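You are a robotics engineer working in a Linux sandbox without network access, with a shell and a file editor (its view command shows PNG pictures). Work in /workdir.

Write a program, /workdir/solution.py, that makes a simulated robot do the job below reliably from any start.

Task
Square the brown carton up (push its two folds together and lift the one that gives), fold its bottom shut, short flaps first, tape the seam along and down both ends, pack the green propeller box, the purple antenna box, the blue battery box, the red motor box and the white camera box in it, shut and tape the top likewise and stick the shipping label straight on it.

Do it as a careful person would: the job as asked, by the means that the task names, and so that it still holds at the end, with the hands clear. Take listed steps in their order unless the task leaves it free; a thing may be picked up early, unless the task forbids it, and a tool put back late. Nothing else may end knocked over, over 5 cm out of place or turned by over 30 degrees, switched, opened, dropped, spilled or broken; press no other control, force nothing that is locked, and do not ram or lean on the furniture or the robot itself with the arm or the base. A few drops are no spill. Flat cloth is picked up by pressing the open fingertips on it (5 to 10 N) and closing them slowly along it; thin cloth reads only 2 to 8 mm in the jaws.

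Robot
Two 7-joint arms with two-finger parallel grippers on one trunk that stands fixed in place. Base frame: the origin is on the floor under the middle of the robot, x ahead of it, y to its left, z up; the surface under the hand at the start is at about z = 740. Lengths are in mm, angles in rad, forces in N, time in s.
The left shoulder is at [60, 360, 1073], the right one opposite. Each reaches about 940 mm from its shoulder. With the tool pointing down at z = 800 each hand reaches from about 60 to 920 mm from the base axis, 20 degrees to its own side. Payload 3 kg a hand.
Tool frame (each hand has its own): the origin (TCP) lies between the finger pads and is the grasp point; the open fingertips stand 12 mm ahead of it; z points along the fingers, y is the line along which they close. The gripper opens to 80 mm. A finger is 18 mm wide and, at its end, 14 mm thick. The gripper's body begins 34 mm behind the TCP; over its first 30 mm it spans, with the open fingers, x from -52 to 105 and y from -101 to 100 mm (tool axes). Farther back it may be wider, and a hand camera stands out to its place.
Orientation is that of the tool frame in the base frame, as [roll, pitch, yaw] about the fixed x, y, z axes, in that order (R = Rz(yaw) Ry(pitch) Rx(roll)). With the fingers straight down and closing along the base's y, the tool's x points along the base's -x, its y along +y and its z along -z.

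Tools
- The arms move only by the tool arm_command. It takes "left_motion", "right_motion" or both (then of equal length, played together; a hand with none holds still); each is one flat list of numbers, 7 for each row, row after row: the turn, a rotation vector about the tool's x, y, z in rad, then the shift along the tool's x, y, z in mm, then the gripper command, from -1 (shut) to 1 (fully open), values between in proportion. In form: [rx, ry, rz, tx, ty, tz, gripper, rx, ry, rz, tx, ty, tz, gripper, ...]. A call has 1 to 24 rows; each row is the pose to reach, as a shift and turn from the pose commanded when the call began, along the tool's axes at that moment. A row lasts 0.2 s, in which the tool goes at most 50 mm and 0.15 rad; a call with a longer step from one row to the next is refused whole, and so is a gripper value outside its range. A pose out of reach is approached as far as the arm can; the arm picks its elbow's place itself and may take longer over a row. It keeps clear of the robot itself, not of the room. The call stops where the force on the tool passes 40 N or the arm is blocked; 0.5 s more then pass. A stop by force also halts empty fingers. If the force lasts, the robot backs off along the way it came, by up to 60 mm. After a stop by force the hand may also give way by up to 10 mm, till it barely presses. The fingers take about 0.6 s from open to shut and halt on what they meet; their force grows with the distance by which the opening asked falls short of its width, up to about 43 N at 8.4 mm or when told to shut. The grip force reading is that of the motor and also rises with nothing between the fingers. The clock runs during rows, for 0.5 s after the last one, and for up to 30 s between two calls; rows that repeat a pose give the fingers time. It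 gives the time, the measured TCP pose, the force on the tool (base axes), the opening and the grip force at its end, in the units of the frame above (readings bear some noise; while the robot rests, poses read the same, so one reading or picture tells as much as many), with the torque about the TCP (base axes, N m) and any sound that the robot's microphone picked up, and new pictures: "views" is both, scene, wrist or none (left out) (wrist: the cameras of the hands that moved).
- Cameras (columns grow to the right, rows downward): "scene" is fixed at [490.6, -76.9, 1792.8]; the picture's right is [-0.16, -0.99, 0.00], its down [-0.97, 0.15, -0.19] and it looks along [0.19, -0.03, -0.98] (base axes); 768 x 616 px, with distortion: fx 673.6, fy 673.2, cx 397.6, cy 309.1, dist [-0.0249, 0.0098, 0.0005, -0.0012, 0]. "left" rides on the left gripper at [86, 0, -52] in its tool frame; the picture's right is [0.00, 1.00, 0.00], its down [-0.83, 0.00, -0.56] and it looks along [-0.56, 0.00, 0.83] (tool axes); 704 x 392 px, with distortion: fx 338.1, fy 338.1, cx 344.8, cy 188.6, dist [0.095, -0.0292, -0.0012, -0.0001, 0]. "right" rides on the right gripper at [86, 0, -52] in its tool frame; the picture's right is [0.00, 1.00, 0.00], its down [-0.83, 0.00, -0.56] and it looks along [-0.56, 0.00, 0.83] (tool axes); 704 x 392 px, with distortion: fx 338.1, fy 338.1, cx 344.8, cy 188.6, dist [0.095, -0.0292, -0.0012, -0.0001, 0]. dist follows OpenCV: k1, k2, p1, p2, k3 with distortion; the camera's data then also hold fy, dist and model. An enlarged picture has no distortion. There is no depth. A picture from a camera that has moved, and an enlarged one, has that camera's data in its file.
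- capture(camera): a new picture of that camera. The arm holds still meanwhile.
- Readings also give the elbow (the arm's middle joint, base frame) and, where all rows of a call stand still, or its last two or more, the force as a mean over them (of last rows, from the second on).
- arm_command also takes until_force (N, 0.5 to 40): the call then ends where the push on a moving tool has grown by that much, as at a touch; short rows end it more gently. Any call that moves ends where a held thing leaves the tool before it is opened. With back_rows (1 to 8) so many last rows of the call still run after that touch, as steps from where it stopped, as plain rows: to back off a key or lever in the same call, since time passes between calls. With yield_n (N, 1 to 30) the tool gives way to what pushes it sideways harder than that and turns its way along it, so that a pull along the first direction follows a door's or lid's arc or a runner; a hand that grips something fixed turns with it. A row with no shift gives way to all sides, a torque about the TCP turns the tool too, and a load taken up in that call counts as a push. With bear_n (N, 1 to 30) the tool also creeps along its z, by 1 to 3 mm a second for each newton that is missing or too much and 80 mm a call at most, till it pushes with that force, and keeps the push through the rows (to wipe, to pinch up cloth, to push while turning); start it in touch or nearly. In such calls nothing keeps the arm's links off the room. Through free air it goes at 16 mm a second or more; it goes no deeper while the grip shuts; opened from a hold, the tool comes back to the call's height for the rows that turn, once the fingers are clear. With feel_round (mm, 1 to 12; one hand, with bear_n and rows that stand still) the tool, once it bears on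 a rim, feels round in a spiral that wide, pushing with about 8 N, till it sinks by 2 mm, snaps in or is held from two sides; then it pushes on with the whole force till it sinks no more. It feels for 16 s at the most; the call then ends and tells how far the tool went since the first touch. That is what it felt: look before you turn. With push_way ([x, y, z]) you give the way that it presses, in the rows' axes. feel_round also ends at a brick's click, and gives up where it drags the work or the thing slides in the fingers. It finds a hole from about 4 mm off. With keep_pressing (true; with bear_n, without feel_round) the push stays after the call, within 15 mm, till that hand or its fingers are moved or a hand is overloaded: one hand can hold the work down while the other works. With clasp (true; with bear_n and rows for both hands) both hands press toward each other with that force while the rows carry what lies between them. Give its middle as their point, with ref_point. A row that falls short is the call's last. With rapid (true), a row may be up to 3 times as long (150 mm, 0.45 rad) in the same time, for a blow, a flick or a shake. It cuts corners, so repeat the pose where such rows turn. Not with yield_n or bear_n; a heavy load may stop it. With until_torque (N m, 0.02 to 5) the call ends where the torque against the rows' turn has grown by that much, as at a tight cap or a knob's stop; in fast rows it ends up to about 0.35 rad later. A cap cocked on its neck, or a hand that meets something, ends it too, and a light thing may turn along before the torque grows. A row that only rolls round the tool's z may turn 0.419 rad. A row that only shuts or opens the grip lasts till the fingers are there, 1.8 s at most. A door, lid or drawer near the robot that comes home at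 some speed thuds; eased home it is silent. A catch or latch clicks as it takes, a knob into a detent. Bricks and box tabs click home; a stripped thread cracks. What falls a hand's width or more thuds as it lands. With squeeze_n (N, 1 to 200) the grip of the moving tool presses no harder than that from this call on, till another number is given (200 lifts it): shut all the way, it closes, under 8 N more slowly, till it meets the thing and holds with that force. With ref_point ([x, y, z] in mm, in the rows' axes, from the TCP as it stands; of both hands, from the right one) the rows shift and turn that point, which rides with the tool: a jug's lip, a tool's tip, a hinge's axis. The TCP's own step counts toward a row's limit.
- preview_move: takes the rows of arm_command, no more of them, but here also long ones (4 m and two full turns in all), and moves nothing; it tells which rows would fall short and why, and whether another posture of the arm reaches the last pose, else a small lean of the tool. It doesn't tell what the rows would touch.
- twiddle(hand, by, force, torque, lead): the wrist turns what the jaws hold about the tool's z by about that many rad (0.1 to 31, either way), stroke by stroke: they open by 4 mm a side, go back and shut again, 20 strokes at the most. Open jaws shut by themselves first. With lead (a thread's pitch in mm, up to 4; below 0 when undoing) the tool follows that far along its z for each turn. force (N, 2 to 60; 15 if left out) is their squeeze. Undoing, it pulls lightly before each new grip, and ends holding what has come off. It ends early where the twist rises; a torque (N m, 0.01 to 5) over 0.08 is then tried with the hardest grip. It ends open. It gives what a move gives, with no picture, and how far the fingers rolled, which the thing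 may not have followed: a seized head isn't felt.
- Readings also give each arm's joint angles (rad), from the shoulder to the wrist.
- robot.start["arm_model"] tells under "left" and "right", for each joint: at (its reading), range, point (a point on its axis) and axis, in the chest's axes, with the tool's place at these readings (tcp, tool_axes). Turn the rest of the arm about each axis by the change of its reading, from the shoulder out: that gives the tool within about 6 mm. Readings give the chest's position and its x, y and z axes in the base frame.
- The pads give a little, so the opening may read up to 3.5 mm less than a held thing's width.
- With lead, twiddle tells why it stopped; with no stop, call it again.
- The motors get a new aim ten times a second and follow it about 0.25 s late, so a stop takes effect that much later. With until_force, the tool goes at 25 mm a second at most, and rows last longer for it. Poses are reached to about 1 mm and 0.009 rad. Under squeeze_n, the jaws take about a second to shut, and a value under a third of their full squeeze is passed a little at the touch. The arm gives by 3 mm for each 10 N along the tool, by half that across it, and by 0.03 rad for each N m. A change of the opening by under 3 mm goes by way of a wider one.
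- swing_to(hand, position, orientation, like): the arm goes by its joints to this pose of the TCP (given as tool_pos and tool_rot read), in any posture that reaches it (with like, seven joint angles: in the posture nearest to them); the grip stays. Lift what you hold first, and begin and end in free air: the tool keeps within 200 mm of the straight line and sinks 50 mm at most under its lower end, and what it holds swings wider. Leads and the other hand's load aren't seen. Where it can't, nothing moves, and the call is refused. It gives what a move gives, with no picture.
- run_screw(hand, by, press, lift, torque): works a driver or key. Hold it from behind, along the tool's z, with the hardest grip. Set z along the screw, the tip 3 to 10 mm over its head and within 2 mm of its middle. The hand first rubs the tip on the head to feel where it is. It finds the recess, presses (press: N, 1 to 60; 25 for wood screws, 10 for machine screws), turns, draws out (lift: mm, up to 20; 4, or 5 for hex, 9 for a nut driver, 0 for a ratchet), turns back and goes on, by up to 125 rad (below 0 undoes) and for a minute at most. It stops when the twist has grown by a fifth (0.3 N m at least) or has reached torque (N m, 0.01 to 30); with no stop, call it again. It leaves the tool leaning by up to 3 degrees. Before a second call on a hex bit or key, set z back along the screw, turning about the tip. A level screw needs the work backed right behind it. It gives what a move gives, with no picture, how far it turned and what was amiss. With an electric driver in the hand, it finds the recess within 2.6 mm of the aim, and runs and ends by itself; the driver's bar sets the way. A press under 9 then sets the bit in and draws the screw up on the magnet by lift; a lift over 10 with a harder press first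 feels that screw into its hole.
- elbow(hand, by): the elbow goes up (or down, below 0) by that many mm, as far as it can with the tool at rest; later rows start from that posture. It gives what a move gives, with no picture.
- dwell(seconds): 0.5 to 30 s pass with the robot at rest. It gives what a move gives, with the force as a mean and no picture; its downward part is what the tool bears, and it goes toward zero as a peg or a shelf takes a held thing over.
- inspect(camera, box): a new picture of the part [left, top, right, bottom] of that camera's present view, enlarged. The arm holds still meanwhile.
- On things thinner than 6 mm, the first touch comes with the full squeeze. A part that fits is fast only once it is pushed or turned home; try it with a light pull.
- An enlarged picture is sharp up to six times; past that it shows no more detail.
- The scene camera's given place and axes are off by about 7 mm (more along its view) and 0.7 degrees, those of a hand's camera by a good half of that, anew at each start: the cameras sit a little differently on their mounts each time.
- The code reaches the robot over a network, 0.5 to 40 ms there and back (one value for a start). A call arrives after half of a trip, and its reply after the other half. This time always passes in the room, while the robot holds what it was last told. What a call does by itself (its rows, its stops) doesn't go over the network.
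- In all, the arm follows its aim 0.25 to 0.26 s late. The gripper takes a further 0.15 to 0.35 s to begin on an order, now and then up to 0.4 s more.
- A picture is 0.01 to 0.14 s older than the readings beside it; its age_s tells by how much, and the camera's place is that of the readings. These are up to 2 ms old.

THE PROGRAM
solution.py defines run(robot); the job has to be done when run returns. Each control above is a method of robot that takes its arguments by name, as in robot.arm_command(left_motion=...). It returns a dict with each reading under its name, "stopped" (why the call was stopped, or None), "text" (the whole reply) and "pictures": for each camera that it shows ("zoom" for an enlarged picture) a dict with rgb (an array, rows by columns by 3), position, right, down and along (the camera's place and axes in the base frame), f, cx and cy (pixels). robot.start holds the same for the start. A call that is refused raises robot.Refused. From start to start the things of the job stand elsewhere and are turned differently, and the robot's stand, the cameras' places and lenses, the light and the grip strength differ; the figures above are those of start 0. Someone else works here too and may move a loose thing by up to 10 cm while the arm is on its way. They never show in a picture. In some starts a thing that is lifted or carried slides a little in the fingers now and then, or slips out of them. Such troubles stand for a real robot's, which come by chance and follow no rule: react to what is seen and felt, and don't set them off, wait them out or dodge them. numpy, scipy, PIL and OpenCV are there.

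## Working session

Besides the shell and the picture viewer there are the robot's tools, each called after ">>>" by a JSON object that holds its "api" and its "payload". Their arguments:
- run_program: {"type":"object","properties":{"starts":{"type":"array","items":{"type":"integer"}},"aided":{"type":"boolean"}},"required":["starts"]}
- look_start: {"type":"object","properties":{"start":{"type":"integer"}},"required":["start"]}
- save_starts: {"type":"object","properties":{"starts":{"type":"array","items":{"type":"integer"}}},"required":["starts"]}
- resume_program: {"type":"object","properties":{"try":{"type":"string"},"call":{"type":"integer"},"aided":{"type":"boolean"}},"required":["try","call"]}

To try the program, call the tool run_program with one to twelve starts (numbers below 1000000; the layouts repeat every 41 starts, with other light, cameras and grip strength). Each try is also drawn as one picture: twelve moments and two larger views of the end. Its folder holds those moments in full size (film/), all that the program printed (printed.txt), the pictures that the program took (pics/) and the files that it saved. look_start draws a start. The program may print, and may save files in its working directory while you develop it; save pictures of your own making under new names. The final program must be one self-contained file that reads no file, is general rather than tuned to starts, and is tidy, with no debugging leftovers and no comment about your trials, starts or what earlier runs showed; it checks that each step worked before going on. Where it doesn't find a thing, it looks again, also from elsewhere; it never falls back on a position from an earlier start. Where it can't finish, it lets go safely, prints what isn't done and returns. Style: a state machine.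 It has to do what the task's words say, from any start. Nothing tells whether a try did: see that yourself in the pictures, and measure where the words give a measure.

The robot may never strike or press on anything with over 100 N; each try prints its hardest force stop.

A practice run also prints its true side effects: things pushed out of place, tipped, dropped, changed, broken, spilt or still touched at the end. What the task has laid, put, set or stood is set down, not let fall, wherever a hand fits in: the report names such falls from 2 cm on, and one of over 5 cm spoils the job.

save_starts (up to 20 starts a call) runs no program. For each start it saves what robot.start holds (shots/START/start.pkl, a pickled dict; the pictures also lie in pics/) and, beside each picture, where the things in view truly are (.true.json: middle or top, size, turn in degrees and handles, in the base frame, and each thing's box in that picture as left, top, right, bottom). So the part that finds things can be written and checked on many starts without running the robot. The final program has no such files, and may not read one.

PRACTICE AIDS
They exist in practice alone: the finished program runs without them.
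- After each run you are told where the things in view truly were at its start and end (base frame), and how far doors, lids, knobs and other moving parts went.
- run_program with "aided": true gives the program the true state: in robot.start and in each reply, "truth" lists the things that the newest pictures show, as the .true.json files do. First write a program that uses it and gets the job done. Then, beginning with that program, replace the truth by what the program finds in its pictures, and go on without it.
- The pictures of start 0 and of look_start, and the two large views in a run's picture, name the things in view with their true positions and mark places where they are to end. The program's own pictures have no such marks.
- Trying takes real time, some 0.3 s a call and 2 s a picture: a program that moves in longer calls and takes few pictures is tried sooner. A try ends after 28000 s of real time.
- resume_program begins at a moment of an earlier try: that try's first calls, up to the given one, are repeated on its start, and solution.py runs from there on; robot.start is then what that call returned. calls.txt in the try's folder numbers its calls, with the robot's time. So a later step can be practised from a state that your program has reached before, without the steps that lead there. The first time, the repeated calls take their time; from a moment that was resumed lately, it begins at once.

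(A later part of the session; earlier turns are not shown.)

```bash
cd /workdir; wc -l src/*; cat src/10_geometry.py src/20_shapes.py
```

```text
   140 src/10_geometry.py
   118 src/20_shapes.py
   522 src/30_vision.py
   312 src/40_paths.py
   179 src/50_arms.py
   190 src/60_planning.py
   645 src/70_job.py
  2106 total
"""Erect a flat carton, tape its bottom, pack five boxes, tape its top and label it.

Lengths are in mm, angles in degrees and forces in N, in the robot's base frame.
The file has five parts: geometry, shapes of the things, vision, arms, and the job's state machine.
"""
import functools
import itertools
import math
import re
from collections import Counter, namedtuple

import cv2
import numpy as np
from scipy.spatial.transform import Rotation

# ---------------------------------------------------------------- geometry

X, Y, Z = np.eye(3)
TABLE = 740.0
HANDS = ('left', 'right')
SIDE = {'left': 1, 'right': -1}


def unit(v):
    v = np.asarray(v, float)
    return v / np.linalg.norm(v, axis=-1, keepdims=True)


def rot(axis, degrees):
    """The matrix of a turn about a unit axis."""
    x, y, z = axis
    c, s = math.cos(math.radians(degrees)), math.sin(math.radians(degrees))
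    k = 1 - c
    return np.array([[c + x * x * k, x * y * k - z * s, x * z * k + y * s],
                     [x * y * k + z * s, c + y * y * k, y * z * k - x * s],
                     [x * z * k - y * s, y * z * k + x * s, c + z * z * k]])


def wrap(angle, period=360):
    return (angle + period / 2) % period - period / 2


def at_height(point, z):
    return np.array([point[0], point[1], z], float)


class Place(namedtuple('Place', 'x y yaw')):
    """A place and heading on the table. Calling it maps local x, y and the height z to the base frame."""

    @property
    def axes(self):
        cos, sin = math.cos(math.radians(self.yaw)), math.sin(math.radians(self.yaw))
        return np.array([[cos, -sin, 0], [sin, cos, 0], [0, 0, 1]])

    @property
    def xy(self):
        return np.array([self.x, self.y])

    def __call__(self, x=0.0, y=0.0, z=0.0):
        return self.all(np.array([x, y, z], float))

    def all(self, points):
        return points @ self.axes.T + [self.x, self.y, 0]

    def local(self, point):
        return (np.asarray(point) - self()) @ self.axes

    def moved(self, x=0.0, y=0.0, turn=0.0):
        return Place(*self(x, y)[:2], self.yaw + turn)

    def toward(self, other, share):
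        return Place(*(np.array(self) + (np.array(other) - self) * share))

    def gap(self, other):
        return float(np.linalg.norm(self.xy - other.xy))


class Block:
    """A cuboid, given by its centre, half sizes and axes."""

    def __init__(self, centre, half, axes=np.eye(3), colour=None):
        self.centre, self.half = np.asarray(centre, float), np.asarray(half, float)
        self.axes, self.colour = axes, colour

    @classmethod
    def spanning(cls, xs, ys, zs, colour=None):
        ends = np.sort(np.array([xs, ys, zs], float))
        return cls(ends.mean(1), (ends[:, 1] - ends[:, 0]) / 2, colour=colour)

    def carried(self, origin, axes):
        return Block(origin + axes @ self.centre, self.half, axes @ self.axes, self.colour)

    def grown(self, by):
        return Block(self.centre, np.maximum(self.half + by, 0.1), self.axes, self.colour)

    def corners(self):
        return self.centre + (CORNERS * self.half) @ self.axes.T

    def edges(self):
        return self.corners()[EDGES]

    def distance(self, points):
        """Signed distance of points from the surface."""
        out = np.abs((points - self.centre) @ self.axes) - self.half
        return np.linalg.norm(np.maximum(out, 0), axis=-1) + np.minimum(out.max(-1), 0)

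    def blocks_sight(self, eye, points, reach=1.0):
        """Whether the lines from the eye to the points pass through, within that share of their length."""
        start, way = (eye - self.centre) @ self.axes, (points - eye) @ self.axes
        way = np.where(np.abs(way) < 1e-9, 1e-9, way)
        a, b = (-self.half - start) / way, (self.half - start) / way
        enter, leave = np.minimum(a, b).max(-1), np.maximum(a, b).min(-1)
        return (enter < leave) & (enter < reach) & (leave > 0)


CORNERS = np.array(list(itertools.product((-1, 1), repeat=3)))
EDGES = np.array([(i, i | bit) for i in range(8) for bit in (1, 2, 4) if not i & bit])


def sample_lines(lines, spacing):
    """Points along line segments, as (segment number, share of its length)."""
    counts = np.round(np.linalg.norm(lines[:, 1] - lines[:, 0], axis=1) / spacing).astype(int)
    which = np.repeat(np.arange(len(lines)), counts)
    share = (np.arange(len(which)) - np.repeat(np.cumsum(counts) - counts, counts) + 0.5) / counts[which]
    return which, share


def points_on(lines, which, share):
    return lines[which, 0] + (lines[which, 1] - lines[which, 0]) * share[:, None]


def outline(corners):
    corners = np.asarray(corners, float)
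    return list(zip(corners, np.roll(corners, -1, 0)))


def circle(x, y, z, radius, count=20):
    turn = np.linspace(0, 2 * np.pi, count, endpoint=False)
    return np.column_stack([x + radius * np.cos(turn), y + radius * np.sin(turn), np.full(count, z)])


# ---------------------------------------------------------------- shapes of the things

CARD = 3.6                      # thickness of the card
HALF_LONG, HALF_SHORT = 106.8, 76.8     # from the carton's middle to the middle of a wall
FLAP = 75.0
LONG_HINGE, SHORT_HINGE = 50.5, 46.9    # from half the walls' height to the flaps' hinges
SHUT = (90, 90, 90, 90)         # the angles of flaps that lie flat
MIDDLE = {'inverted': TABLE + 126.2, 'upright': TABLE + 52.2}    # half the walls' height
BOXES = {'green': (104, 36, 24), 'purple': (88, 28, 26), 'blue': (72, 38, 32),
         'red': (44, 44, 34), 'white': (40, 40, 32)}
LABEL_HEIGHT = TABLE + 75
GUN_HEIGHT = TABLE + 29


class Shape:
    """What a thing looks like about its place: solid blocks, further edges and spots of known colour."""

    def __init__(self, blocks=(), lines=(), spots=(), hull=None, spacing=8):
        self.blocks, self.spots, self.spacing = list(blocks), list(spots), spacing
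        self.lines = np.concatenate([b.edges() for b in blocks] + [np.reshape(lines, (-1, 2, 3))])
        self.hull = self.blocks if hull is None else hull


def box_shape(colour, size):
    length, width, height = size
    return Shape([Block([0, 0, TABLE + height / 2], [length / 2, width / 2, height / 2], colour=colour)], spacing=4)


def flat_shape():
    """The folded carton: the short panel lies on top at +y, the long one at -y."""
    low, high = TABLE + 7.5, TABLE + 12
    lines = [([-125.5, -180, high], [125.5, -180, high]), ([-122, 180, low], [122, 180, low])]
    for s in (-1, 1):
        lines += [([s * 125.5, -180, high], [s * 125.5, 28, high]), ([s * 122, 32, high - 2], [s * 122, 180, low])]
        lines += [([s * 52, y, high - 1], [s * 122, y, high - 1]) for y in (28, 28, 32, 32)]
    inside = [(x, y, high) for x in (-105, 0, 105) for y in (-160, -60, 80, 160)]
    return Shape(lines=lines, spots=[('brown', np.array(inside, float))],
                 hull=[Block.spanning((-126, 126), (-183, 183), (TABLE, high + 1))])


def carton_shape(attitude, flaps=(0, 0, 0, 0), skew=0.0):
    """The opened carton, its long walls along x when it stands and along y when it lies.

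    The upper flaps at -x, +x, -y and +y, the first four blocks, are bent inward by the given angles.
    """
    lean = rot(Z, -skew)
    sides = [(X * s * HALF_LONG, lean @ rot(Z, 90 - 90 * s), 73, SHORT_HINGE) for s in (-1, 1)]
    sides += [(lean @ Y * s * HALF_SHORT, rot(Z, 90 * s), 105, LONG_HINGE) for s in (-1, 1)]
    below = 0 if attitude == 'upright' else FLAP
    blocks = []
    for (centre, axes, half, hinge), angle in zip(sides, flaps):
        bent = rot(Y, -angle)
        blocks.append(Block(Z * hinge + bent @ Z * FLAP / 2, (CARD / 2, half, FLAP / 2), bent).carried(centre, axes))
    for centre, axes, half, hinge in sides:
        blocks.append(Block(centre - Z * below / 2, (CARD / 2, half + 2, hinge + below / 2), axes))
    if attitude == 'lying':
        middle = TABLE + CARD / 2 + HALF_SHORT * np.cos(np.radians(skew))
        return Shape([b.carried(Z * middle, np.column_stack([Y, Z, X])) for b in blocks], spacing=10)
    return Shape([b.carried(Z * MIDDLE[attitude], np.eye(3)) for b in blocks], spacing=10)


def gun_shape():
    """The tape gun on its side, nose along +x."""
    top = TABLE + 54
    handle = Block.spanning((-152, -25), (-28.6, -6.6), (GUN_HEIGHT - 13, GUN_HEIGHT + 13), 'red')
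    lines = outline(circle(36, 8, top, 54)) + outline(circle(36, 8, top, 37)) + outline(circle(142, -51, top, 12, 10))
    spots = [('red', circle(36, 8, top, 27, 12)), ('orange', circle(36, 8, top, 46, 12))]
    hull = [handle, Block.spanning((-50, 154), (-64, -15), (TABLE, top + 4)),
            Block.spanning((-18, 90), (-15, 62), (TABLE, top + 4))]
    return Shape([handle], lines, spots, hull, spacing=6)


def feeder_shape():
    """The label on its feeder, the free end at -x."""
    body = Block.spanning((-18, 88), (-58, 58), (TABLE, LABEL_HEIGHT - 1.5))
    label = Block.spanning((-50, 50), (-31, 31), (LABEL_HEIGHT - 0.2, LABEL_HEIGHT), 'white')
    beside = [(x, y, LABEL_HEIGHT) for x, y in ((0, 45), (0, -45), (40, 45), (40, -45), (70, 35), (70, 0), (70, -35))]
    return Shape([body, label], spots=[('dark', np.array(beside))], spacing=6,
                 hull=[Block.spanning((-27, 91), (-60, 60), (TABLE, LABEL_HEIGHT)), label])


def label_shape(z):
    return Shape([Block([0, 0, z], [50, 31, .1], colour='white')], spacing=5)


def board_shape():
    """The instruction board, its foot along y at x = 0."""
    axes = rot(Y, 28)
    face = Block(Z * TABLE + axes @ [1, 0, 148], (1, 210, 148), axes, 'white')
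    return Shape([face], spacing=12, hull=[face.grown(2), Block.spanning((100, 193), (-210, 210), (TABLE, TABLE + 200))])


def shirts_shape():
    pile = Block.spanning((-122, 122), (-108, 108), (TABLE, TABLE + 62), 'orange')
    return Shape([pile], spacing=15, hull=[pile.grown(6)])


def pads_shape(opening):
    """Edges of the dark finger pads, in the tool's frame."""
    lines = []
    for s in (-1, 1):
        face, back = s * (opening / 2 + 2), s * (opening / 2 + 9.2)
        lines += [([9.2, back, 9.3], [9.2, back, -4.3]), ([9.2, back - s * .3, -4.3], [-9.2, back - s * .3, -4.3]),
                  ([9.2, face, 10], [9.2, back - s, 10]), ([-9.2, face, -4.3], [-9.2, back, -4.3])]
    return np.array(lines, float)


def finger_blocks(opening):
    """The fingers, a little enlarged, in the tool's frame."""
    blocks = []
    for s in (-1, 1):
        face = opening / 2
        blocks += [Block.spanning((-11, 11), (s * (face - 2), s * (face + 16)), (-8, 13)),
                   Block.spanning((-12, 12), (s * (face + 4), s * (face + 22)), (-14, -2)),
                   Block.spanning((-12, 12), (s * (face + 6), s * (face + 29)), (-36, -9))]
    return blocks
```

```bash
cd /workdir; cat src/40_paths.py
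```

```text
# ---------------------------------------------------------------- hand poses and paths

DOWN = np.diag([-1.0, 1.0, -1.0])       # fingers down, closing along y, the camera toward -x
SHOULDERS = {hand: np.array([60, 360 * SIDE[hand], 1073]) for hand in HANDS}
CAMERA = np.array([86, 0, -52.0])       # in the tool's frame
GAZE = unit([-.45, 0, .89])             # the middle of the picture's part above the fingers
HIGH = TABLE + 370                      # clear of everything on the table
GUN_GRIP = np.array([-40, -17.6, 0])    # in the gun's frame
GUN_TILT = 18.0                         # of the hand on the gun: the handle then rests against it and cannot droop
ROLLER = np.array([142, -51, 0])
ROLLER_RADIUS = 12.0
FAR_WALL = HALF_LONG + CARD / 2 + ROLLER_RADIUS     # the roller's x on an end wall
FAR_LEAN, NEAR_LEAN = -11.0, -66.0      # of the gun at the end walls: even a weak grip then bears the roller's push
CUTTING_LEAN = -29.0                    # brings the blade to the near wall
WALL_TAPE = 50.0                        # how far down the end walls the tape goes
STAND_OFFSET = 42.0                     # of the clasp from the lying carton's middle, upward
FLIP_OFFSET = 21.0                      # of the clasp from half the walls' height, toward the top


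class Pose(namedtuple('Pose', 'point axes opening', defaults=[None])):
    """A pose of a tool; an opening of None leaves the fingers as they are."""

    def shifted(self, by):
        return self._replace(point=self.point + by)

    def back(self, by):
        return self.shifted(-by * self.axes[:, 2])

    def raised(self, z):
        return self._replace(point=at_height(self.point, max(z, self.point[2])))

    def righted(self, degrees):
        """Turned so that the fingers point more downward; level fingers turn by the whole angle."""
        turn = Rotation.from_rotvec(np.cross(Z, self.axes[:, 2]) * np.radians(degrees))
        return self._replace(axes=turn.as_matrix() @ self.axes)

    def opened(self, opening):
        return self._replace(opening=opening)

    def within(self, place):
        return Pose(place.all(self.point), place.axes @ self.axes, self.opening)

    def carried(self, old, new):
        """The same pose relative to a thing that went from one place to another."""
        return Pose(old.local(self.point), old.axes.T @ self.axes, self.opening).within(new)


def fingertip(point, axes, opening=None, x=0.0, y=0.0):
    """The pose that brings the spot (x, y) of the fingertips' plane to a point."""
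    return Pose(np.asarray(point, float) - axes @ [x, y, 12], axes, opening)


def downward(azimuth=0.0, pitch=0.0):
    return rot(Z, azimuth) @ rot(Y, pitch) @ DOWN


def sideways(hand, lean, twist=0.0):
    """The hand comes from its own side, leaning by this much from upright, the camera on top."""
    return rot(Y, twist) @ rot(X, -SIDE[hand] * lean) @ downward(90 * SIDE[hand])


def gaze(point, axes, distance):
    """The pose from which the hand's camera sees a point."""
    return Pose(point - axes @ (CAMERA + GAZE * distance), axes, 80)


def azimuth_of(axes):
    return np.degrees(np.arctan2(-axes[0, 1], axes[1, 1]))


def easy_posture(hand, pose):
    """The joint angles (rad) that reach a pose with the elbow about on top, and how strained they are."""
    s, z = SIDE[hand], pose.axes[:, 2]
    last = np.linspace(-3.35, 1.8, 52)
    out = -np.outer(np.cos(last), pose.axes[:, 0]) - s * np.outer(np.sin(last), pose.axes[:, 1])
    hinge = np.outer(np.cos(last), pose.axes[:, 1]) - s * np.outer(np.sin(last), pose.axes[:, 0])
    wrist = pose.back(207).point - 88 * out - SHOULDERS[hand]
    span, level = np.linalg.norm(wrist, axis=1), np.hypot(wrist[:, 0], wrist[:, 1])
    dip = np.arccos(np.minimum((span ** 2 + 47600) / (786 * span), 1)) + .21 - np.arcsin(wrist[:, 2] / span)
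    ahead = wrist * [1, 1, 0] / level[:, None]
    forearm = ahead * np.cos(dip)[:, None] - np.outer(np.sin(dip), Z)
    over = ahead * np.sin(dip)[:, None] + np.outer(np.cos(dip), Z)
    roll = -s * np.arctan2((hinge * over).sum(1), ahead[:, 0] * hinge[:, 1] - ahead[:, 1] * hinge[:, 0])
    bend = np.arctan2((forearm * out).sum(1), forearm @ z)
    strain = np.abs((forearm * hinge).sum(1)) + np.maximum(np.abs(roll) - 2.3, 0) + np.maximum(-.15 - bend, 0)
    strain += np.maximum(240 - span, 0) / 100 + np.maximum(span - 712, 0) / 20
    k = np.argmin(strain + .08 * np.abs(roll))
    return np.array([-s * np.arctan2(wrist[k, 1], wrist[k, 0]), .1, 0, 2.1, roll[k], bend[k], last[k]]), strain[k]


def wrist_turn(hand, joints):
    """The turn from the forearm to the tool."""
    return Rotation.from_euler('ZYZ', joints[4:] * [-SIDE[hand], 1, -SIDE[hand]])


def reach_left(hand, pose):
    """How much farther the arm could stretch."""
    x, y, z = (SHOULDERS[hand] - pose.back(207).point) @ pose.axes
    return 715 - np.hypot(np.hypot(x, y) - 88, z)


def drawn_in(hand, pose):
    """The pose, shifted toward the shoulder as far as needed to reach it."""
    while reach_left(hand, pose) < 15:
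        pose = pose.shifted(10 * unit(at_height(SHOULDERS[hand] - pose.point, 0)))
    return pose


def hand_balls(pose):
    """The hand and wrist as rows of centre and radius."""
    half = (80 if pose.opening is None else pose.opening) / 2
    balls = [(0, y, z, 22) for y in (-79, -52, -26, 0, 26, 52, 79) for z in (-56, -84)]
    balls += [(-34, 0, -60, 20), (50, 0, -72, 18), (91, 0, -62, 24), (0, 0, -132, 50), (0, 0, -215, 95)]
    for s in (-1, 1):
        balls += [(0, s * (half + 7), 4, 8), (0, s * (half + 13), -11, 11), (0, s * (half + 14), -26, 12)]
        balls += [(x, s * 93, -42, 9) for x in (-11, 11)]
    balls = np.array(balls, float)
    balls[:, :3] = pose.point + balls[:, :3] @ pose.axes.T
    return balls


def block_balls(blocks, spacing=25):
    """Points on the edges of blocks, as balls without radius."""
    lines = np.concatenate([b.edges() for b in blocks])
    points = np.vstack([points_on(lines, *sample_lines(lines, spacing)), *(b.corners() for b in blocks)])
    return np.column_stack([points, np.zeros(len(points))])


def balls_along(poses):
    return np.vstack([hand_balls(pose) for pose in poses])


def balls_within(balls, place):
    return np.column_stack([place.all(balls[:, :3]), balls[:, 3]])


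def clearance(balls, blocks):
    return min((np.min(b.distance(balls[:, :3]) - balls[:, 3]) for b in blocks), default=np.inf)


def fold_pose(hand, angle, lift, bite):
    """A hand at its fold of the flat carton, opened to an angle, in the flat carton's frame.

    With a lift of 0 the long panel lies on the table, with 1 the two folds are level.
    """
    opened = np.radians(angle)
    rise = lift * np.arctan2(150 * np.sin(opened), 210 + 150 * np.cos(opened))
    hinge = np.array([0, -30, TABLE + np.interp(angle, [10, 60], [4.0, 6.6])])
    left = hinge + 210 * np.array([0, np.cos(rise), np.sin(rise)])
    right = hinge + 150 * np.array([0, -np.cos(opened - rise), np.sin(opened - rise)])
    inward = unit(right - left) * bite
    if hand == 'left':
        lean = np.clip(angle - np.degrees(rise) - 15, 8, np.interp(lift, [.3, 1], [35, 75]))
        return fingertip(left + inward, rot(X, -lean) @ downward(-90), 50, -9)
    return fingertip(right - inward, rot(X, np.interp(angle, [10, 60], [8, 30])) @ downward(90), 50, -9)


def squaring_path(hand):
    """Push the folds together, lift the one that gives, go on past square and come back."""
    stages = [(angle, np.clip((angle - 15) / 30, 0, 1)) for angle in (2, 2, 5, 8, 11, *range(15, 136, 5))]
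    stages += [(angle, 1) for angle in range(130, 109, -5)] + [(105, .8), (105, .6), (102, .4), (100, .3), (96, .2)]
    return [fold_pose(hand, angle, lift, np.interp(angle, [8, 25, 40], [9, 2, 0])) for angle, lift in stages]


def clasp_pose(hand, half, z, twist, lean=68):
    """A hand with both fingertips on a wall that is half a width from the middle."""
    return fingertip([0, SIDE[hand] * (half + 9 * abs(np.cos(np.radians(lean)))), z], sideways(hand, lean, twist), 60)


def flip_pose(hand, half, z, twist):
    return clasp_pose(hand, half, z, twist, np.interp(abs(twist), [0, 180], [68, 122]))


def short_flap_pose(hand, attitude, inward, up, roll=15):
    """One finger at a short flap, inward and up from its hinge. The left hand has the flap at +x."""
    s = SIDE[hand]
    axes = rot(Y, roll * s) @ (downward(-90) if attitude == 'inverted' else downward(-90 * s, -12))
    point = [s * (HALF_LONG - inward), 0, MIDDLE[attitude] + SHORT_HINGE + up]
    return fingertip(point, axes, 80, y=-40 * s * np.sign(axes[0, 1]))


def short_flap_path(hand, attitude):
    """Fold a short flap in. The empty carton's flaps are bent far past flat, so that they stay down."""
    stages = [(-38, 115, 5), (-38, 48, 5), (-25, 48, 8), (0, 44), (20, 32), (29, 15), (29, 0), (29, -9)]
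    if attitude == 'inverted':
        stages += [(29, -15), (24, -30, 10), (18, -32, 7), (14, -32, 5), (10, -32, 3.5), (6, -32, 2),
                   *[(2, -32, 0)] * 4, (20, -25, 10), (29, -10)]
    return [short_flap_pose(hand, attitude, *stage) for stage in stages + [(29, 20), (20, 60, 10), (0, 115, 5)]]


def holding_path():
    """The left hand's fingers take the two short top flaps down, one after the other.

    The gap between these flaps is as wide as the open fingers, so the hand first leans to the one at +x.
    """
    stages = [(70, 110, 15), (70, 62, 15), (66, 52, 15), (52, 38, 15), (43, 28, 15), (45, 18, 11), (54, 1, 0)]
    return [fingertip([x, 45, MIDDLE['upright'] + SHORT_HINGE + up], rot(Y, tilt) @ downward(-90, -10), 80, y=54)
            for x, up, tilt in stages]


def long_flap_pose(hand, attitude, angle, radius, off=0.0, x=82.0, inside=False):
    """The fingertips on the long flap at the hand's side, which is bent inward by an angle."""
    s = SIDE[hand]
    bent = rot(X, s * angle)
    normal = bent @ Y * (-s if inside else s)
    axes = sideways(hand, 45 if inside else 65)
    hinge = np.array([x, s * HALF_SHORT, MIDDLE[attitude] + LONG_HINGE])
    point = hinge + bent @ Z * radius + normal * (CARD / 2 + 9 * abs(axes[:, 0] @ normal) + off)
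    return fingertip(point, axes, 40 if inside else 6)


def spreading_path(hand):
    """Bend a long top flap far outward from the inside, so that it stays out of the hand's way."""
    stages = [(0, 150, 20), (0, 100, 20), (0, 68, 20)]
    stages += [(-angle, np.interp(angle, [0, 45, 90], [68, 62, 54])) for angle in range(0, 151, 10)]
    stages += [(-angle, 54) for angle in range(135, 50, -15)] + [(-40, 150)]
    return [long_flap_pose(hand, 'upright', *stage, x=0, inside=True) for stage in stages]


def closing_path(hand, attitude, angle, x=82.0):
    """Come behind a long flap that stands at an angle, and bend it flat."""
    if angle < -25:
        stages = [(-60, 160), (angle - 25, 105), (angle - 33, 60)]
    else:
        stages = [(0, 130, 60), (0, 45, 40), (min(angle, 45), 45, 18)]
    bends = np.linspace(max(stages[-1][0], -100), 90, int(90 - stages[-1][0]) // 10 + 1)
    stages += [(bend, np.interp(bend, [0, 50], [62 if angle < -25 else 45, 45])) for bend in bends] + [(90, 45, -2)]
    return [long_flap_pose(hand, attitude, *stage, x=x) for stage in stages]


def top_of(attitude):
    return MIDDLE[attitude] + LONG_HINGE + CARD / 2


def straddle_pose(attitude, angle, off=0.0, up=0.0):
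    """The left hand bends its long flap with one finger; at 90 degrees the other finger is on the other flap."""
    point = np.array([-80, HALF_SHORT, MIDDLE[attitude] + LONG_HINGE + up]) + rot(X, angle) @ [0, CARD / 2 + off, 37]
    return fingertip(point, DOWN, 80, y=40)


def steady_pose(attitude, up, out=0.0):
    """The left hand holds the carton down beside the seam."""
    return fingertip([10, 55 + out, top_of(attitude) + up], sideways('left', 65), 50, -9)


def gun_pose(x, z, lean, y=0.0):
    """The right hand with the gun's roller at this place; the handle leans toward +x by the angle."""
    gun = rot(Y, lean) @ np.column_stack([-Z, X, -Y])
    return Pose(np.array([x, y, z]) + gun @ (GUN_GRIP - ROLLER), gun @ downward(0, -GUN_TILT))


def gun_balls(pose):
    """The gun in the hand."""
    balls = np.array([(36, 8, 0, 56), (142, -51, 0, 20), (95, -40, 0, 28), (-90, -17.6, 0, 18), (-140, -17.6, 0, 18)])
    balls[:, :3] = pose.point + (balls[:, :3] - GUN_GRIP) @ downward(0, -GUN_TILT) @ pose.axes.T
    return balls


def label_pinch_pose():
    """The left hand's jaws over and under the label's free end, in the feeder's frame."""
    return fingertip([-35, 0, LABEL_HEIGHT], rot(Y, -55) @ downward(-90), 34)


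def label_laying_pose(x, up, opening=None):
    return fingertip([x, 38, top_of('upright') + up], rot(Y, -42) @ downward(-90), opening)


def work_poses():
    """The poses that bound the work round the carton's spot, in its frame: by hand, and with the gun."""
    poses = {}
    for hand in HANDS:
        poses[hand] = [flip_pose(hand, half, MIDDLE['upright'] + FLIP_OFFSET, 0) for half in (75, 110)]
        poses[hand] += spreading_path(hand)[12:19:3] + closing_path(hand, 'upright', -75)[:5]
        poses[hand] += short_flap_path(hand, 'upright')[:3]
        poses[hand] += [clasp_pose(hand, half, MIDDLE['inverted'], 45).shifted(STAND_OFFSET * X) for half in (105, 140)]
    taping = [gun_pose(x, top_of(attitude) + up, lean) for attitude in MIDDLE for x, up, lean in (
        (FAR_WALL + 14, -WALL_TAPE, FAR_LEAN), (FAR_WALL + 14, 20, -10), (99, 24, 0),
        (-FAR_WALL - 12, -12, NEAR_LEAN), (-FAR_WALL - 4, -WALL_TAPE, NEAR_LEAN))]
    return poses, taping


def within_reach(hand, *poses):
    return all(reach_left(hand, pose) > 12 and easy_posture(hand, pose)[1] < .15 for pose in poses)


def grasps(hand, place, size, pitches, at_end):
    """Ways to take a box, each with a measure of its awkwardness.

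    At its end, a box is held by the top edge and hangs low once the hand is upright.
    """
    for quarter, pitch, roll in itertools.product(range(4), pitches, (0, -8, 8)):
        along, across = size[:2] if quarter % 2 == 0 else size[1::-1]
        if across > 50:
            continue
        turned = place.moved(turn=90 * quarter)
        axes = turned.axes @ rot(X, roll) @ downward(0, pitch)
        if at_end:
            pose = Pose(turned(along / 2, 0, TABLE + size[2]) + axes @ [4, 0, 1], axes, across + 24)
        else:
            pose = Pose(turned(z=TABLE + size[2] - 1), axes, across + 24)
        if within_reach(hand, pose, pose.back(70)):
            yield pose, abs(pitch) / 6 + abs(roll) + abs(wrap(turned.yaw + 90 * SIDE[hand])) / 60


def presses(hand, place, size):
    """Ways to set the shut fingers on a box, each with a measure of its awkwardness."""
    ends = (0, 12 - size[0] / 2, size[0] / 2 - 12)
    for x, azimuth, pitch in itertools.product(ends, range(-180, 180, 30), (0, -20, 20, -32, 32, 45)):
        pose = fingertip(place(x, 0, TABLE + size[2]), downward(azimuth, pitch), 4, -9 * np.sign(pitch))
        if within_reach(hand, pose, pose.back(70)):
            yield pose, abs(x) / 2 + abs(pitch) / 6 + abs(wrap(azimuth + 90 * SIDE[hand])) / 60
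```

```bash
cd /workdir; cat src/50_arms.py src/60_planning.py
```

```text
# ---------------------------------------------------------------- arms

REST = {hand: Pose(np.array([500, -120 + 460 * SIDE[hand], HIGH]), downward(-60 * SIDE[hand]), 80) for hand in HANDS}


class Trouble(Exception):
    """A step did not go as it should."""


class OutOfReach(Trouble):
    """An arm could not follow its path."""


class Arms:
    """Moves the hands along poses given in the base frame."""

    def __init__(self, robot):
        self.robot, self.reply = robot, robot.start
        self.aim = {hand: self.pose(hand) for hand in HANDS}
        self.sounds = Counter()     # how often each sound was heard

    def pose(self, hand):
        axes = Rotation.from_euler('xyz', self.reply[hand + '_tool_rot']).as_matrix()
        return Pose(np.array(self.reply[hand + '_tool_pos'], float), axes, self.opening(hand))

    def opening(self, hand):
        return self.reply[hand + '_opening']

    def force(self, hand):
        return np.array(self.reply.get(hand + '_mean force', self.reply[hand + '_contact_force']))

    def _resume_from_reading(self, hand):
        self.aim[hand] = self.pose(hand).opened(self.aim[hand].opening)

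    def _rows(self, paths, step, turn):
        """Cut the paths into rows. Paths with equally many poses keep in step."""
        legs = {}
        for hand, path in paths.items():
            legs[hand], last = [], self.aim[hand]
            for pose in path:
                pose = pose.opened(last.opening) if pose.opening is None else pose
                way = Rotation.from_matrix(last.axes.T @ pose.axes).as_rotvec()
                count = max(np.linalg.norm(pose.point - last.point) / step, np.degrees(np.linalg.norm(way)) / turn, 1)
                legs[hand].append((last, pose, way, math.ceil(count)))
                last = pose
        in_step = len({len(path) for path in paths.values()}) == 1
        rows = {hand: [] for hand in paths}
        for hand in paths:
            for k, (last, pose, way, count) in enumerate(legs[hand]):
                count = max(other[k][3] for other in legs.values()) if in_step else count
                for share in np.arange(1, count + 1) / count:
                    rows[hand].append(Pose(last.point + (pose.point - last.point) * share,
                                           last.axes @ Rotation.from_rotvec(way * share).as_matrix(), pose.opening))
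        length = max((len(r) for r in rows.values()), default=0)
        return {hand: r + r[-1:] * (length - len(r)) for hand, r in rows.items()}, length

    def move(self, paths, step=48, turn=8.4, loaded=False, **options):
        """Follow a path of poses with each given hand. Tells whether a force that was asked for ended it.

        In free air the move also makes up for the arm's present error; a loaded move keeps the arm's tension.
        """
        if not loaded:
            for hand in paths:
                self._resume_from_reading(hand)
        rows, length = self._rows(paths, step, turn)
        for first in range(0, length, 24):
            motions = {}
            for hand in paths:
                start, numbers = self.aim[hand], []
                for row in rows[hand][first:first + 24]:
                    numbers += [*Rotation.from_matrix(start.axes.T @ row.axes).as_rotvec(),
                                *(row.point - start.point) @ start.axes, np.clip(row.opening / 40 - 1, -1, 1)]
                    self.aim[hand] = row
                motions[hand + '_motion'] = [float(n) for n in numbers]
            self.reply = self.robot.arm_command(**motions, **options)
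            stopped = self.reply['stopped']
            self.sounds.update(re.findall(r'\w+', ' '.join(re.findall(r'^heard:(.*)', self.reply['text'], re.M))))
            shorts = {hand: np.linalg.norm(self.pose(hand).point - self.aim[hand].point) for hand in paths}
            gave_way = stopped or 'bear_n' in options
            for hand, short in shorts.items():
                if gave_way or short > (7 if f'{hand} hand out of reach' in self.reply['text'] else 25):
                    self._resume_from_reading(hand)
            if max(shorts.values()) > 25 and not gave_way:
                raise OutOfReach(f'the {max(shorts, key=shorts.get)} hand fell {max(shorts.values()):.0f} mm short')
            if stopped and 'as was asked' in stopped:
                return True
            if stopped:
                raise Trouble(stopped)
        return False

    def go(self, hand, *path, **options):
        return self.move({hand: path}, **options)

    def both(self, path_of, place, **options):
        """Move both hands along the paths that a function gives for each, in a place's frame."""
        return self.move({hand: [pose.within(place) for pose in path_of(hand)] for hand in HANDS}, **options)

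    def touch(self, hand, pose, force, **options):
        return self.go(hand, pose, until_force=force, step=3, loaded=True, **options)

    def bear(self, hand, path, way, force, **options):
        """Follow a path while pressing along a way with a force."""
        push_way = [float(n) for n in way @ self.pose(hand).axes]
        self.go(hand, *path, bear_n=force, push_way=push_way, **options)

    def grip(self, hand, opening, **options):
        """Work the fingers where the hand is. Gives the opening that they reach."""
        self.go(hand, *[self.aim[hand].opened(opening)] * 3, loaded=True, **options)
        return self.opening(hand)

    def rise(self, hands, height):
        """Lift hands to a height. If an arm cannot follow, they are set more upright on the way."""
        def paths(tilt):
            poses = {hand: self.pose(hand).opened(None) for hand in hands}
            return {hand: [drawn_in(hand, pose.righted(tilt).raised(height))] for hand, pose in poses.items()
                    if pose.point[2] < height - 15}

        try:
            self.move(paths(0))
        except OutOfReach:
            self.move(paths(35))

    def joints(self, hand):
        return np.array(self.reply[hand + '_joint angles'])

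    def _turning_path(self, hand, pose):
        """A straight path to a pose, along which the wrist's joints turn evenly."""
        start, first, last = self.pose(hand), self.joints(hand), easy_posture(hand, pose)[0]
        forearms = [Rotation.from_matrix(p.axes) * wrist_turn(hand, q).inv() for p, q in ((start, first), (pose, last))]
        sway = (forearms[0].inv() * forearms[1]).as_rotvec()
        path = []
        for share in np.arange(1, 6) / 5:
            turn = forearms[0] * Rotation.from_rotvec(sway * share) * wrist_turn(hand, first + (last - first) * share)
            path.append(Pose(start.point + (pose.point - start.point) * share, turn.as_matrix(), pose.opening))
        return path

    def _awkward(self, hand, wound):
        """Whether the arm is in a posture from which it may not follow: shoulder wound up or wrist turned over."""
        joints, easy = self.joints(hand), easy_posture(hand, self.pose(hand))[0]
        return abs(joints[2]) > wound or joints[5] < -.2 and abs(joints[4] - easy[4]) > 1.2

    def travel(self, poses, height=HIGH):
        """Bring hands to poses by way of a safe height. An arm that fares badly starts anew from the easy posture."""
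        stuck = []
        for last_try in (False, True):
            self.rise(poses, height)
            for hand in poses:
                if hand in stuck or self._awkward(hand, 1.7):
                    self.swing(hand)
            try:
                self.move({hand: self._turning_path(hand, drawn_in(hand, pose.raised(height))) + [pose]
                           for hand, pose in poses.items()})
            except OutOfReach:
                if last_try:
                    raise
            stuck = [hand for hand, pose in poses.items()
                     if self._awkward(hand, 2.3) or np.linalg.norm(self.pose(hand).point - pose.point) > 25]
            if not stuck:
                break
        for hand in poses:
            self._raise_elbow(hand)

    def _raise_elbow(self, hand):
        """An elbow that has sunk inward would be in the other arm's way."""
        inward = SIDE[hand] * unit(np.cross(self.pose(hand).back(207).point - SHOULDERS[hand], Z))
        if self.joints(hand)[1] > .3 and (self.reply[hand + '_elbow'] - SHOULDERS[hand]) @ inward > 60:
            self.reply = self.robot.elbow(hand=hand, by=150)

    def swing(self, hand):
        """Go by the joints into the easy posture, well out on the hand's own side."""
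        aside = REST[hand].shifted(50 * Z)
        self.reply = self.robot.swing_to(
            hand=hand, position=[float(n) for n in aside.point],
            orientation=[float(n) for n in Rotation.from_matrix(aside.axes).as_euler('xyz')],
            like=[float(n) for n in easy_posture(hand, aside)[0]])
        self._resume_from_reading(hand)
        if self.reply['stopped']:
            raise Trouble(self.reply['stopped'])

# ---------------------------------------------------------------- planning

WORK_POSES, TAPING_POSES = work_poses()
SPREAD = (0, 0, -75, -75)       # the top flaps during packing
# Per box: the pitch at which it is taken by its end (None: upright, in the middle), and the hand's x and y in the
# carton. The two long boxes go on the floor and the others on top of them, where the fingers can set them down.
PACKING = {'green': (24, 34, -26), 'purple': (28, 28, 26), 'blue': (None, 12, 26),
           'red': (None, 25, -24), 'white': (None, -25, -25)}
Move = namedtuple('Move', 'name hand lifted pose place')


class Table:
    """What stands where, and the places and grasps that follow from it."""

    def __init__(self):
        self.edge = None
        self.shapes = {'gun': gun_shape(), 'feeder': feeder_shape(), 'board': board_shape(), 'shirts': shirts_shape()}
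        self.sizes = dict(BOXES)
        self.places = {}
        self.spot = None            # where the carton is worked on

    def shape(self, name):
        return self.shapes.get(name) or box_shape(name, self.sizes[name])

    def hull(self, name):
        return placed(self.shape(name).hull, self.places[name])

    def blocks(self, without=()):
        return [block for name in self.places if name not in without for block in self.hull(name)]

    def fixtures(self, without=()):
        return self.blocks((*BOXES, *without))

    def loose_boxes(self):
        return [name for name in BOXES if name in self.places]

    def work_balls(self):
        """The room that the hands, the gun and the carton need, in the frame of the spot."""
        hands = balls_along(WORK_POSES['left'] + WORK_POSES['right'])
        turning = np.column_stack([circle(0, 0, TABLE + 5, 138, 30), np.zeros(30)])
        floor = np.array([(x, y, TABLE + 5, 20) for x in range(-100, 101, 40) for y in range(-70, 71, 35)])
        gun = np.vstack([balls_along(p.opened(22) for p in TAPING_POSES)] + [gun_balls(p) for p in TAPING_POSES])
        return np.vstack([hands, turning, floor]), gun

    def choose_spot(self):
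        """The place for the carton with the most room and reach to spare."""
        hands, gun = self.work_balls()
        pinch = label_pinch_pose().within(self.places['feeder'])
        pinch = balls_along([pinch, pinch.back(50)])
        shut = [Block.spanning((-109, 109), (-79, 79), (TABLE, top_of('upright')))]
        filling = [Pose(np.array([x, -26, TABLE + 72]), downward(180 * (x < 0))) for x in (-35, 35)]
        filling += short_flap_path('left', 'upright')[:2]
        fixtures, but_gun = self.fixtures(), self.fixtures(['gun'])

        def spare(spot):
            reach = [reach_left('right', p.within(spot)) for p in TAPING_POSES + WORK_POSES['right'][-3:]]
            reach += [reach_left('left', p.within(spot)) for p in filling]
            rooms = [min(reach) - 5, 515 - max(reach), spot.x - 130 - self.edge]
            if min(rooms) > -10:
                rooms += [clearance(balls_within(hands, spot), fixtures), clearance(balls_within(gun, spot), but_gun),
                          clearance(pinch, placed(shut, spot))]
            return -np.log(np.exp(-np.array(rooms) / 8).sum()) * 8 - 100 * (len(rooms) == 3) - abs(spot.yaw - 10) / 5

        spots = itertools.product(range(490, 611, 12), range(-290, -30, 15), range(-5, 31, 5))
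        self.spot = max((Place(*spot) for spot in spots), key=spare)
        return spare(self.spot)

    def squaring_balls(self):
        """The room needed to square the carton and to clasp it, in the flat carton's frame."""
        poses = [pose for hand in HANDS for pose in squaring_path(hand)[::4] + [fold_pose(hand, 2, 0, -12)]]
        poses += [clasp_pose(hand, half, TABLE + 120, -45).shifted(62 * Y) for hand in HANDS for half in (105, 140)]
        return np.vstack([balls_along(poses), block_balls(flat_shape().hull)])

    def choose_squaring_place(self):
        balls, fixtures = self.squaring_balls(), self.fixtures()

        def worth(place):
            room = min(clearance(balls_within(balls, place), fixtures), place.x - self.edge - 85, 25)
            return room - (place.gap(Place(max(self.spot.x - 60, 480), self.spot.y - 50, 0)) + 4 * abs(place.yaw)) / 15

        places = itertools.product(range(440, 581, 20), range(-350, -49, 15), (-16, -8, 0, 8, 16))
        return max((Place(*place) for place in places), key=worth)

    @staticmethod
    def sweep(route):
        rim = block_balls(flat_shape().hull, 20)
        rim = rim[rim[:, 2] > TABLE + 10]
        return np.vstack([balls_within(rim, a.toward(b, share)) for a, b in zip(route, route[1:])
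                          for share in np.linspace(0, 1, 2 + int(a.gap(b) / 15 + abs(a.yaw - b.yaw) / 4))])

    def choose_route(self, start, goal):
        """A way to slide the flat carton that touches no fixture and few boxes."""
        start = start._replace(yaw=goal.yaw + wrap(start.yaw - goal.yaw))
        fixtures = self.fixtures()

        def cost(route):
            balls = self.sweep(route)
            struck = sum(clearance(balls, self.hull(name)) < 8 for name in self.loose_boxes())
            length = sum(a.gap(b) for a, b in zip(route, route[1:]))
            return 20 * max(0, 8 - clearance(balls, fixtures)) + 10 * struck + length / 25

        routes = [[start, goal]]
        for x, y in itertools.product((-50, 0, 50), (-50, 0, 50, 100)):
            middle = Place(max(goal.x + x, self.edge + 75), goal.y + y, 0)
            routes.append([start, middle._replace(yaw=start.yaw), middle._replace(yaw=goal.yaw), goal])
        return min(routes, key=cost)

    @staticmethod
    def roomiest(options, obstacles):
        """The best of some ways to take hold of a thing, or None if none is free."""
        best, most = None, -np.inf
        for pose, awkward in sorted(options, key=lambda option: option[1]):
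            if 15 - awkward > most:
                balls = balls_along([pose, pose.back(30), pose.back(70), pose.shifted(40 * Z), pose.shifted(90 * Z)])
                room = min(clearance(balls, obstacles), np.min(balls[:, 2] - balls[:, 3]) - TABLE, 15)
                if room > 4 and room - awkward > most:
                    best, most = pose, room - awkward
        return best

    def packing_grasp(self, name, place, carton):
        """The grasp with which a box can go straight into the carton, once those before it are packed."""
        pitch = PACKING[name][0]
        before = list(BOXES)[:list(BOXES).index(name) + 1]
        obstacles = self.blocks(before) + placed(carton_shape('upright', SPREAD).blocks, carton)
        return self.roomiest(grasps('left', place, self.sizes[name], [pitch or 0], pitch is not None), obstacles)

    def lifting_grasp(self, hand, name, place, obstacles):
        return self.roomiest(grasps(hand, place, self.sizes[name], (0, 15, -15, 30, -30, 45, -45), False), obstacles)

    def rim(self, name, place):
        return block_balls(placed(self.shape(name).hull, place), 12)

    def lifts(self, hand, name, obstacles, good):
        """Moves that lift a box to a good, free place."""
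        here = self.places[name]
        grasp = self.lifting_grasp(hand, name, here, obstacles)
        if grasp is None:
            return
        places = [Place(x, y, here.yaw + azimuth - azimuth_of(grasp.axes)) for azimuth in (45, 0, -45, -90, -135, -180)
                  for x in np.arange(max(self.edge + 70, 330), self.edge + 420, 25)
                  for y in np.arange(self.spot.y + 125, self.places['shirts'].y + 130, 25)]
        for place in sorted(places, key=lambda p: p.gap(here) + abs(wrap(p.yaw - here.yaw)) / 2):
            pose = grasp.carried(here, place)
            if (within_reach(hand, pose, pose.back(70)) and clearance(self.rim(name, place), obstacles) > 45
                    and clearance(balls_along([pose, pose.back(50)]), obstacles) > 10 and good(place)):
                yield Move(name, hand, True, grasp, place)

    def drags(self, hand, name, obstacles, good):
        """Moves that draw a box along the table to a good place, by a fingertip on its top."""
        here = self.places[name]
        least = min(clearance(self.rim(name, here), obstacles) - 1, 8)
        options = [option for option in presses(hand, here, self.sizes[name]) if self.roomiest([option], obstacles)]
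        for length, way in itertools.product((35, 60, 100, 150, 200) if options else (), circle(0, 0, 0, 1, 16)):
            track = [Place(*(here() + way * d)[:2], here.yaw) for d in np.linspace(length, 0, length // 12)]
            if (track[0].x > self.edge + 60 and clearance(self.rim(name, track[0]), obstacles) > 12
                    and clearance(np.vstack([self.rim(name, p) for p in track]), obstacles) > least and good(track[0])):
                for pose, _ in sorted(options, key=lambda option: option[1]):
                    path = [pose.carried(here, place) for place in track]
                    if within_reach(hand, path[0]) and clearance(balls_along(path[::2]), obstacles) > 4:
                        yield Move(name, hand, False, pose.shifted(-3 * way), track[0])

    def rearrangement(self, names, good, carton):
        """A move that brings one of some boxes to a good place.

        Failing that, it brings one to where the left hand can lift it, or else takes a neighbour away.
        """
        obstacles = {name: self.blocks([name]) + carton for name in self.loose_boxes()}

        def liftable(name, place):
            return self.lifting_grasp('left', name, place, obstacles[name])

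        def gap(place):
            return min(place.gap(self.places[name]) for name in names)

        def aside(name, place):
            return gap(place) > 190 and good(name, place)

        stuck = [name for name in names if not liftable(name, self.places[name])]
        neighbours = [name for name in obstacles if 0 < gap(self.places[name]) < 170]
        neighbours.sort(key=lambda name: gap(self.places[name]))
        for goal, chosen in ((good, names), (liftable, stuck), (aside, neighbours)):
            for means, hand, name in itertools.product((self.lifts, self.drags), HANDS, chosen):
                for move in means(hand, name, obstacles[name], functools.partial(goal, name)):
                    return move
        raise Trouble('found no way to move the box that is ' + ' or '.join(names))

    def far_boxes(self):
        return [name for name in self.loose_boxes()
                if not any(grasps('left', self.places[name], self.sizes[name], (0, 15, -15), False))]
```

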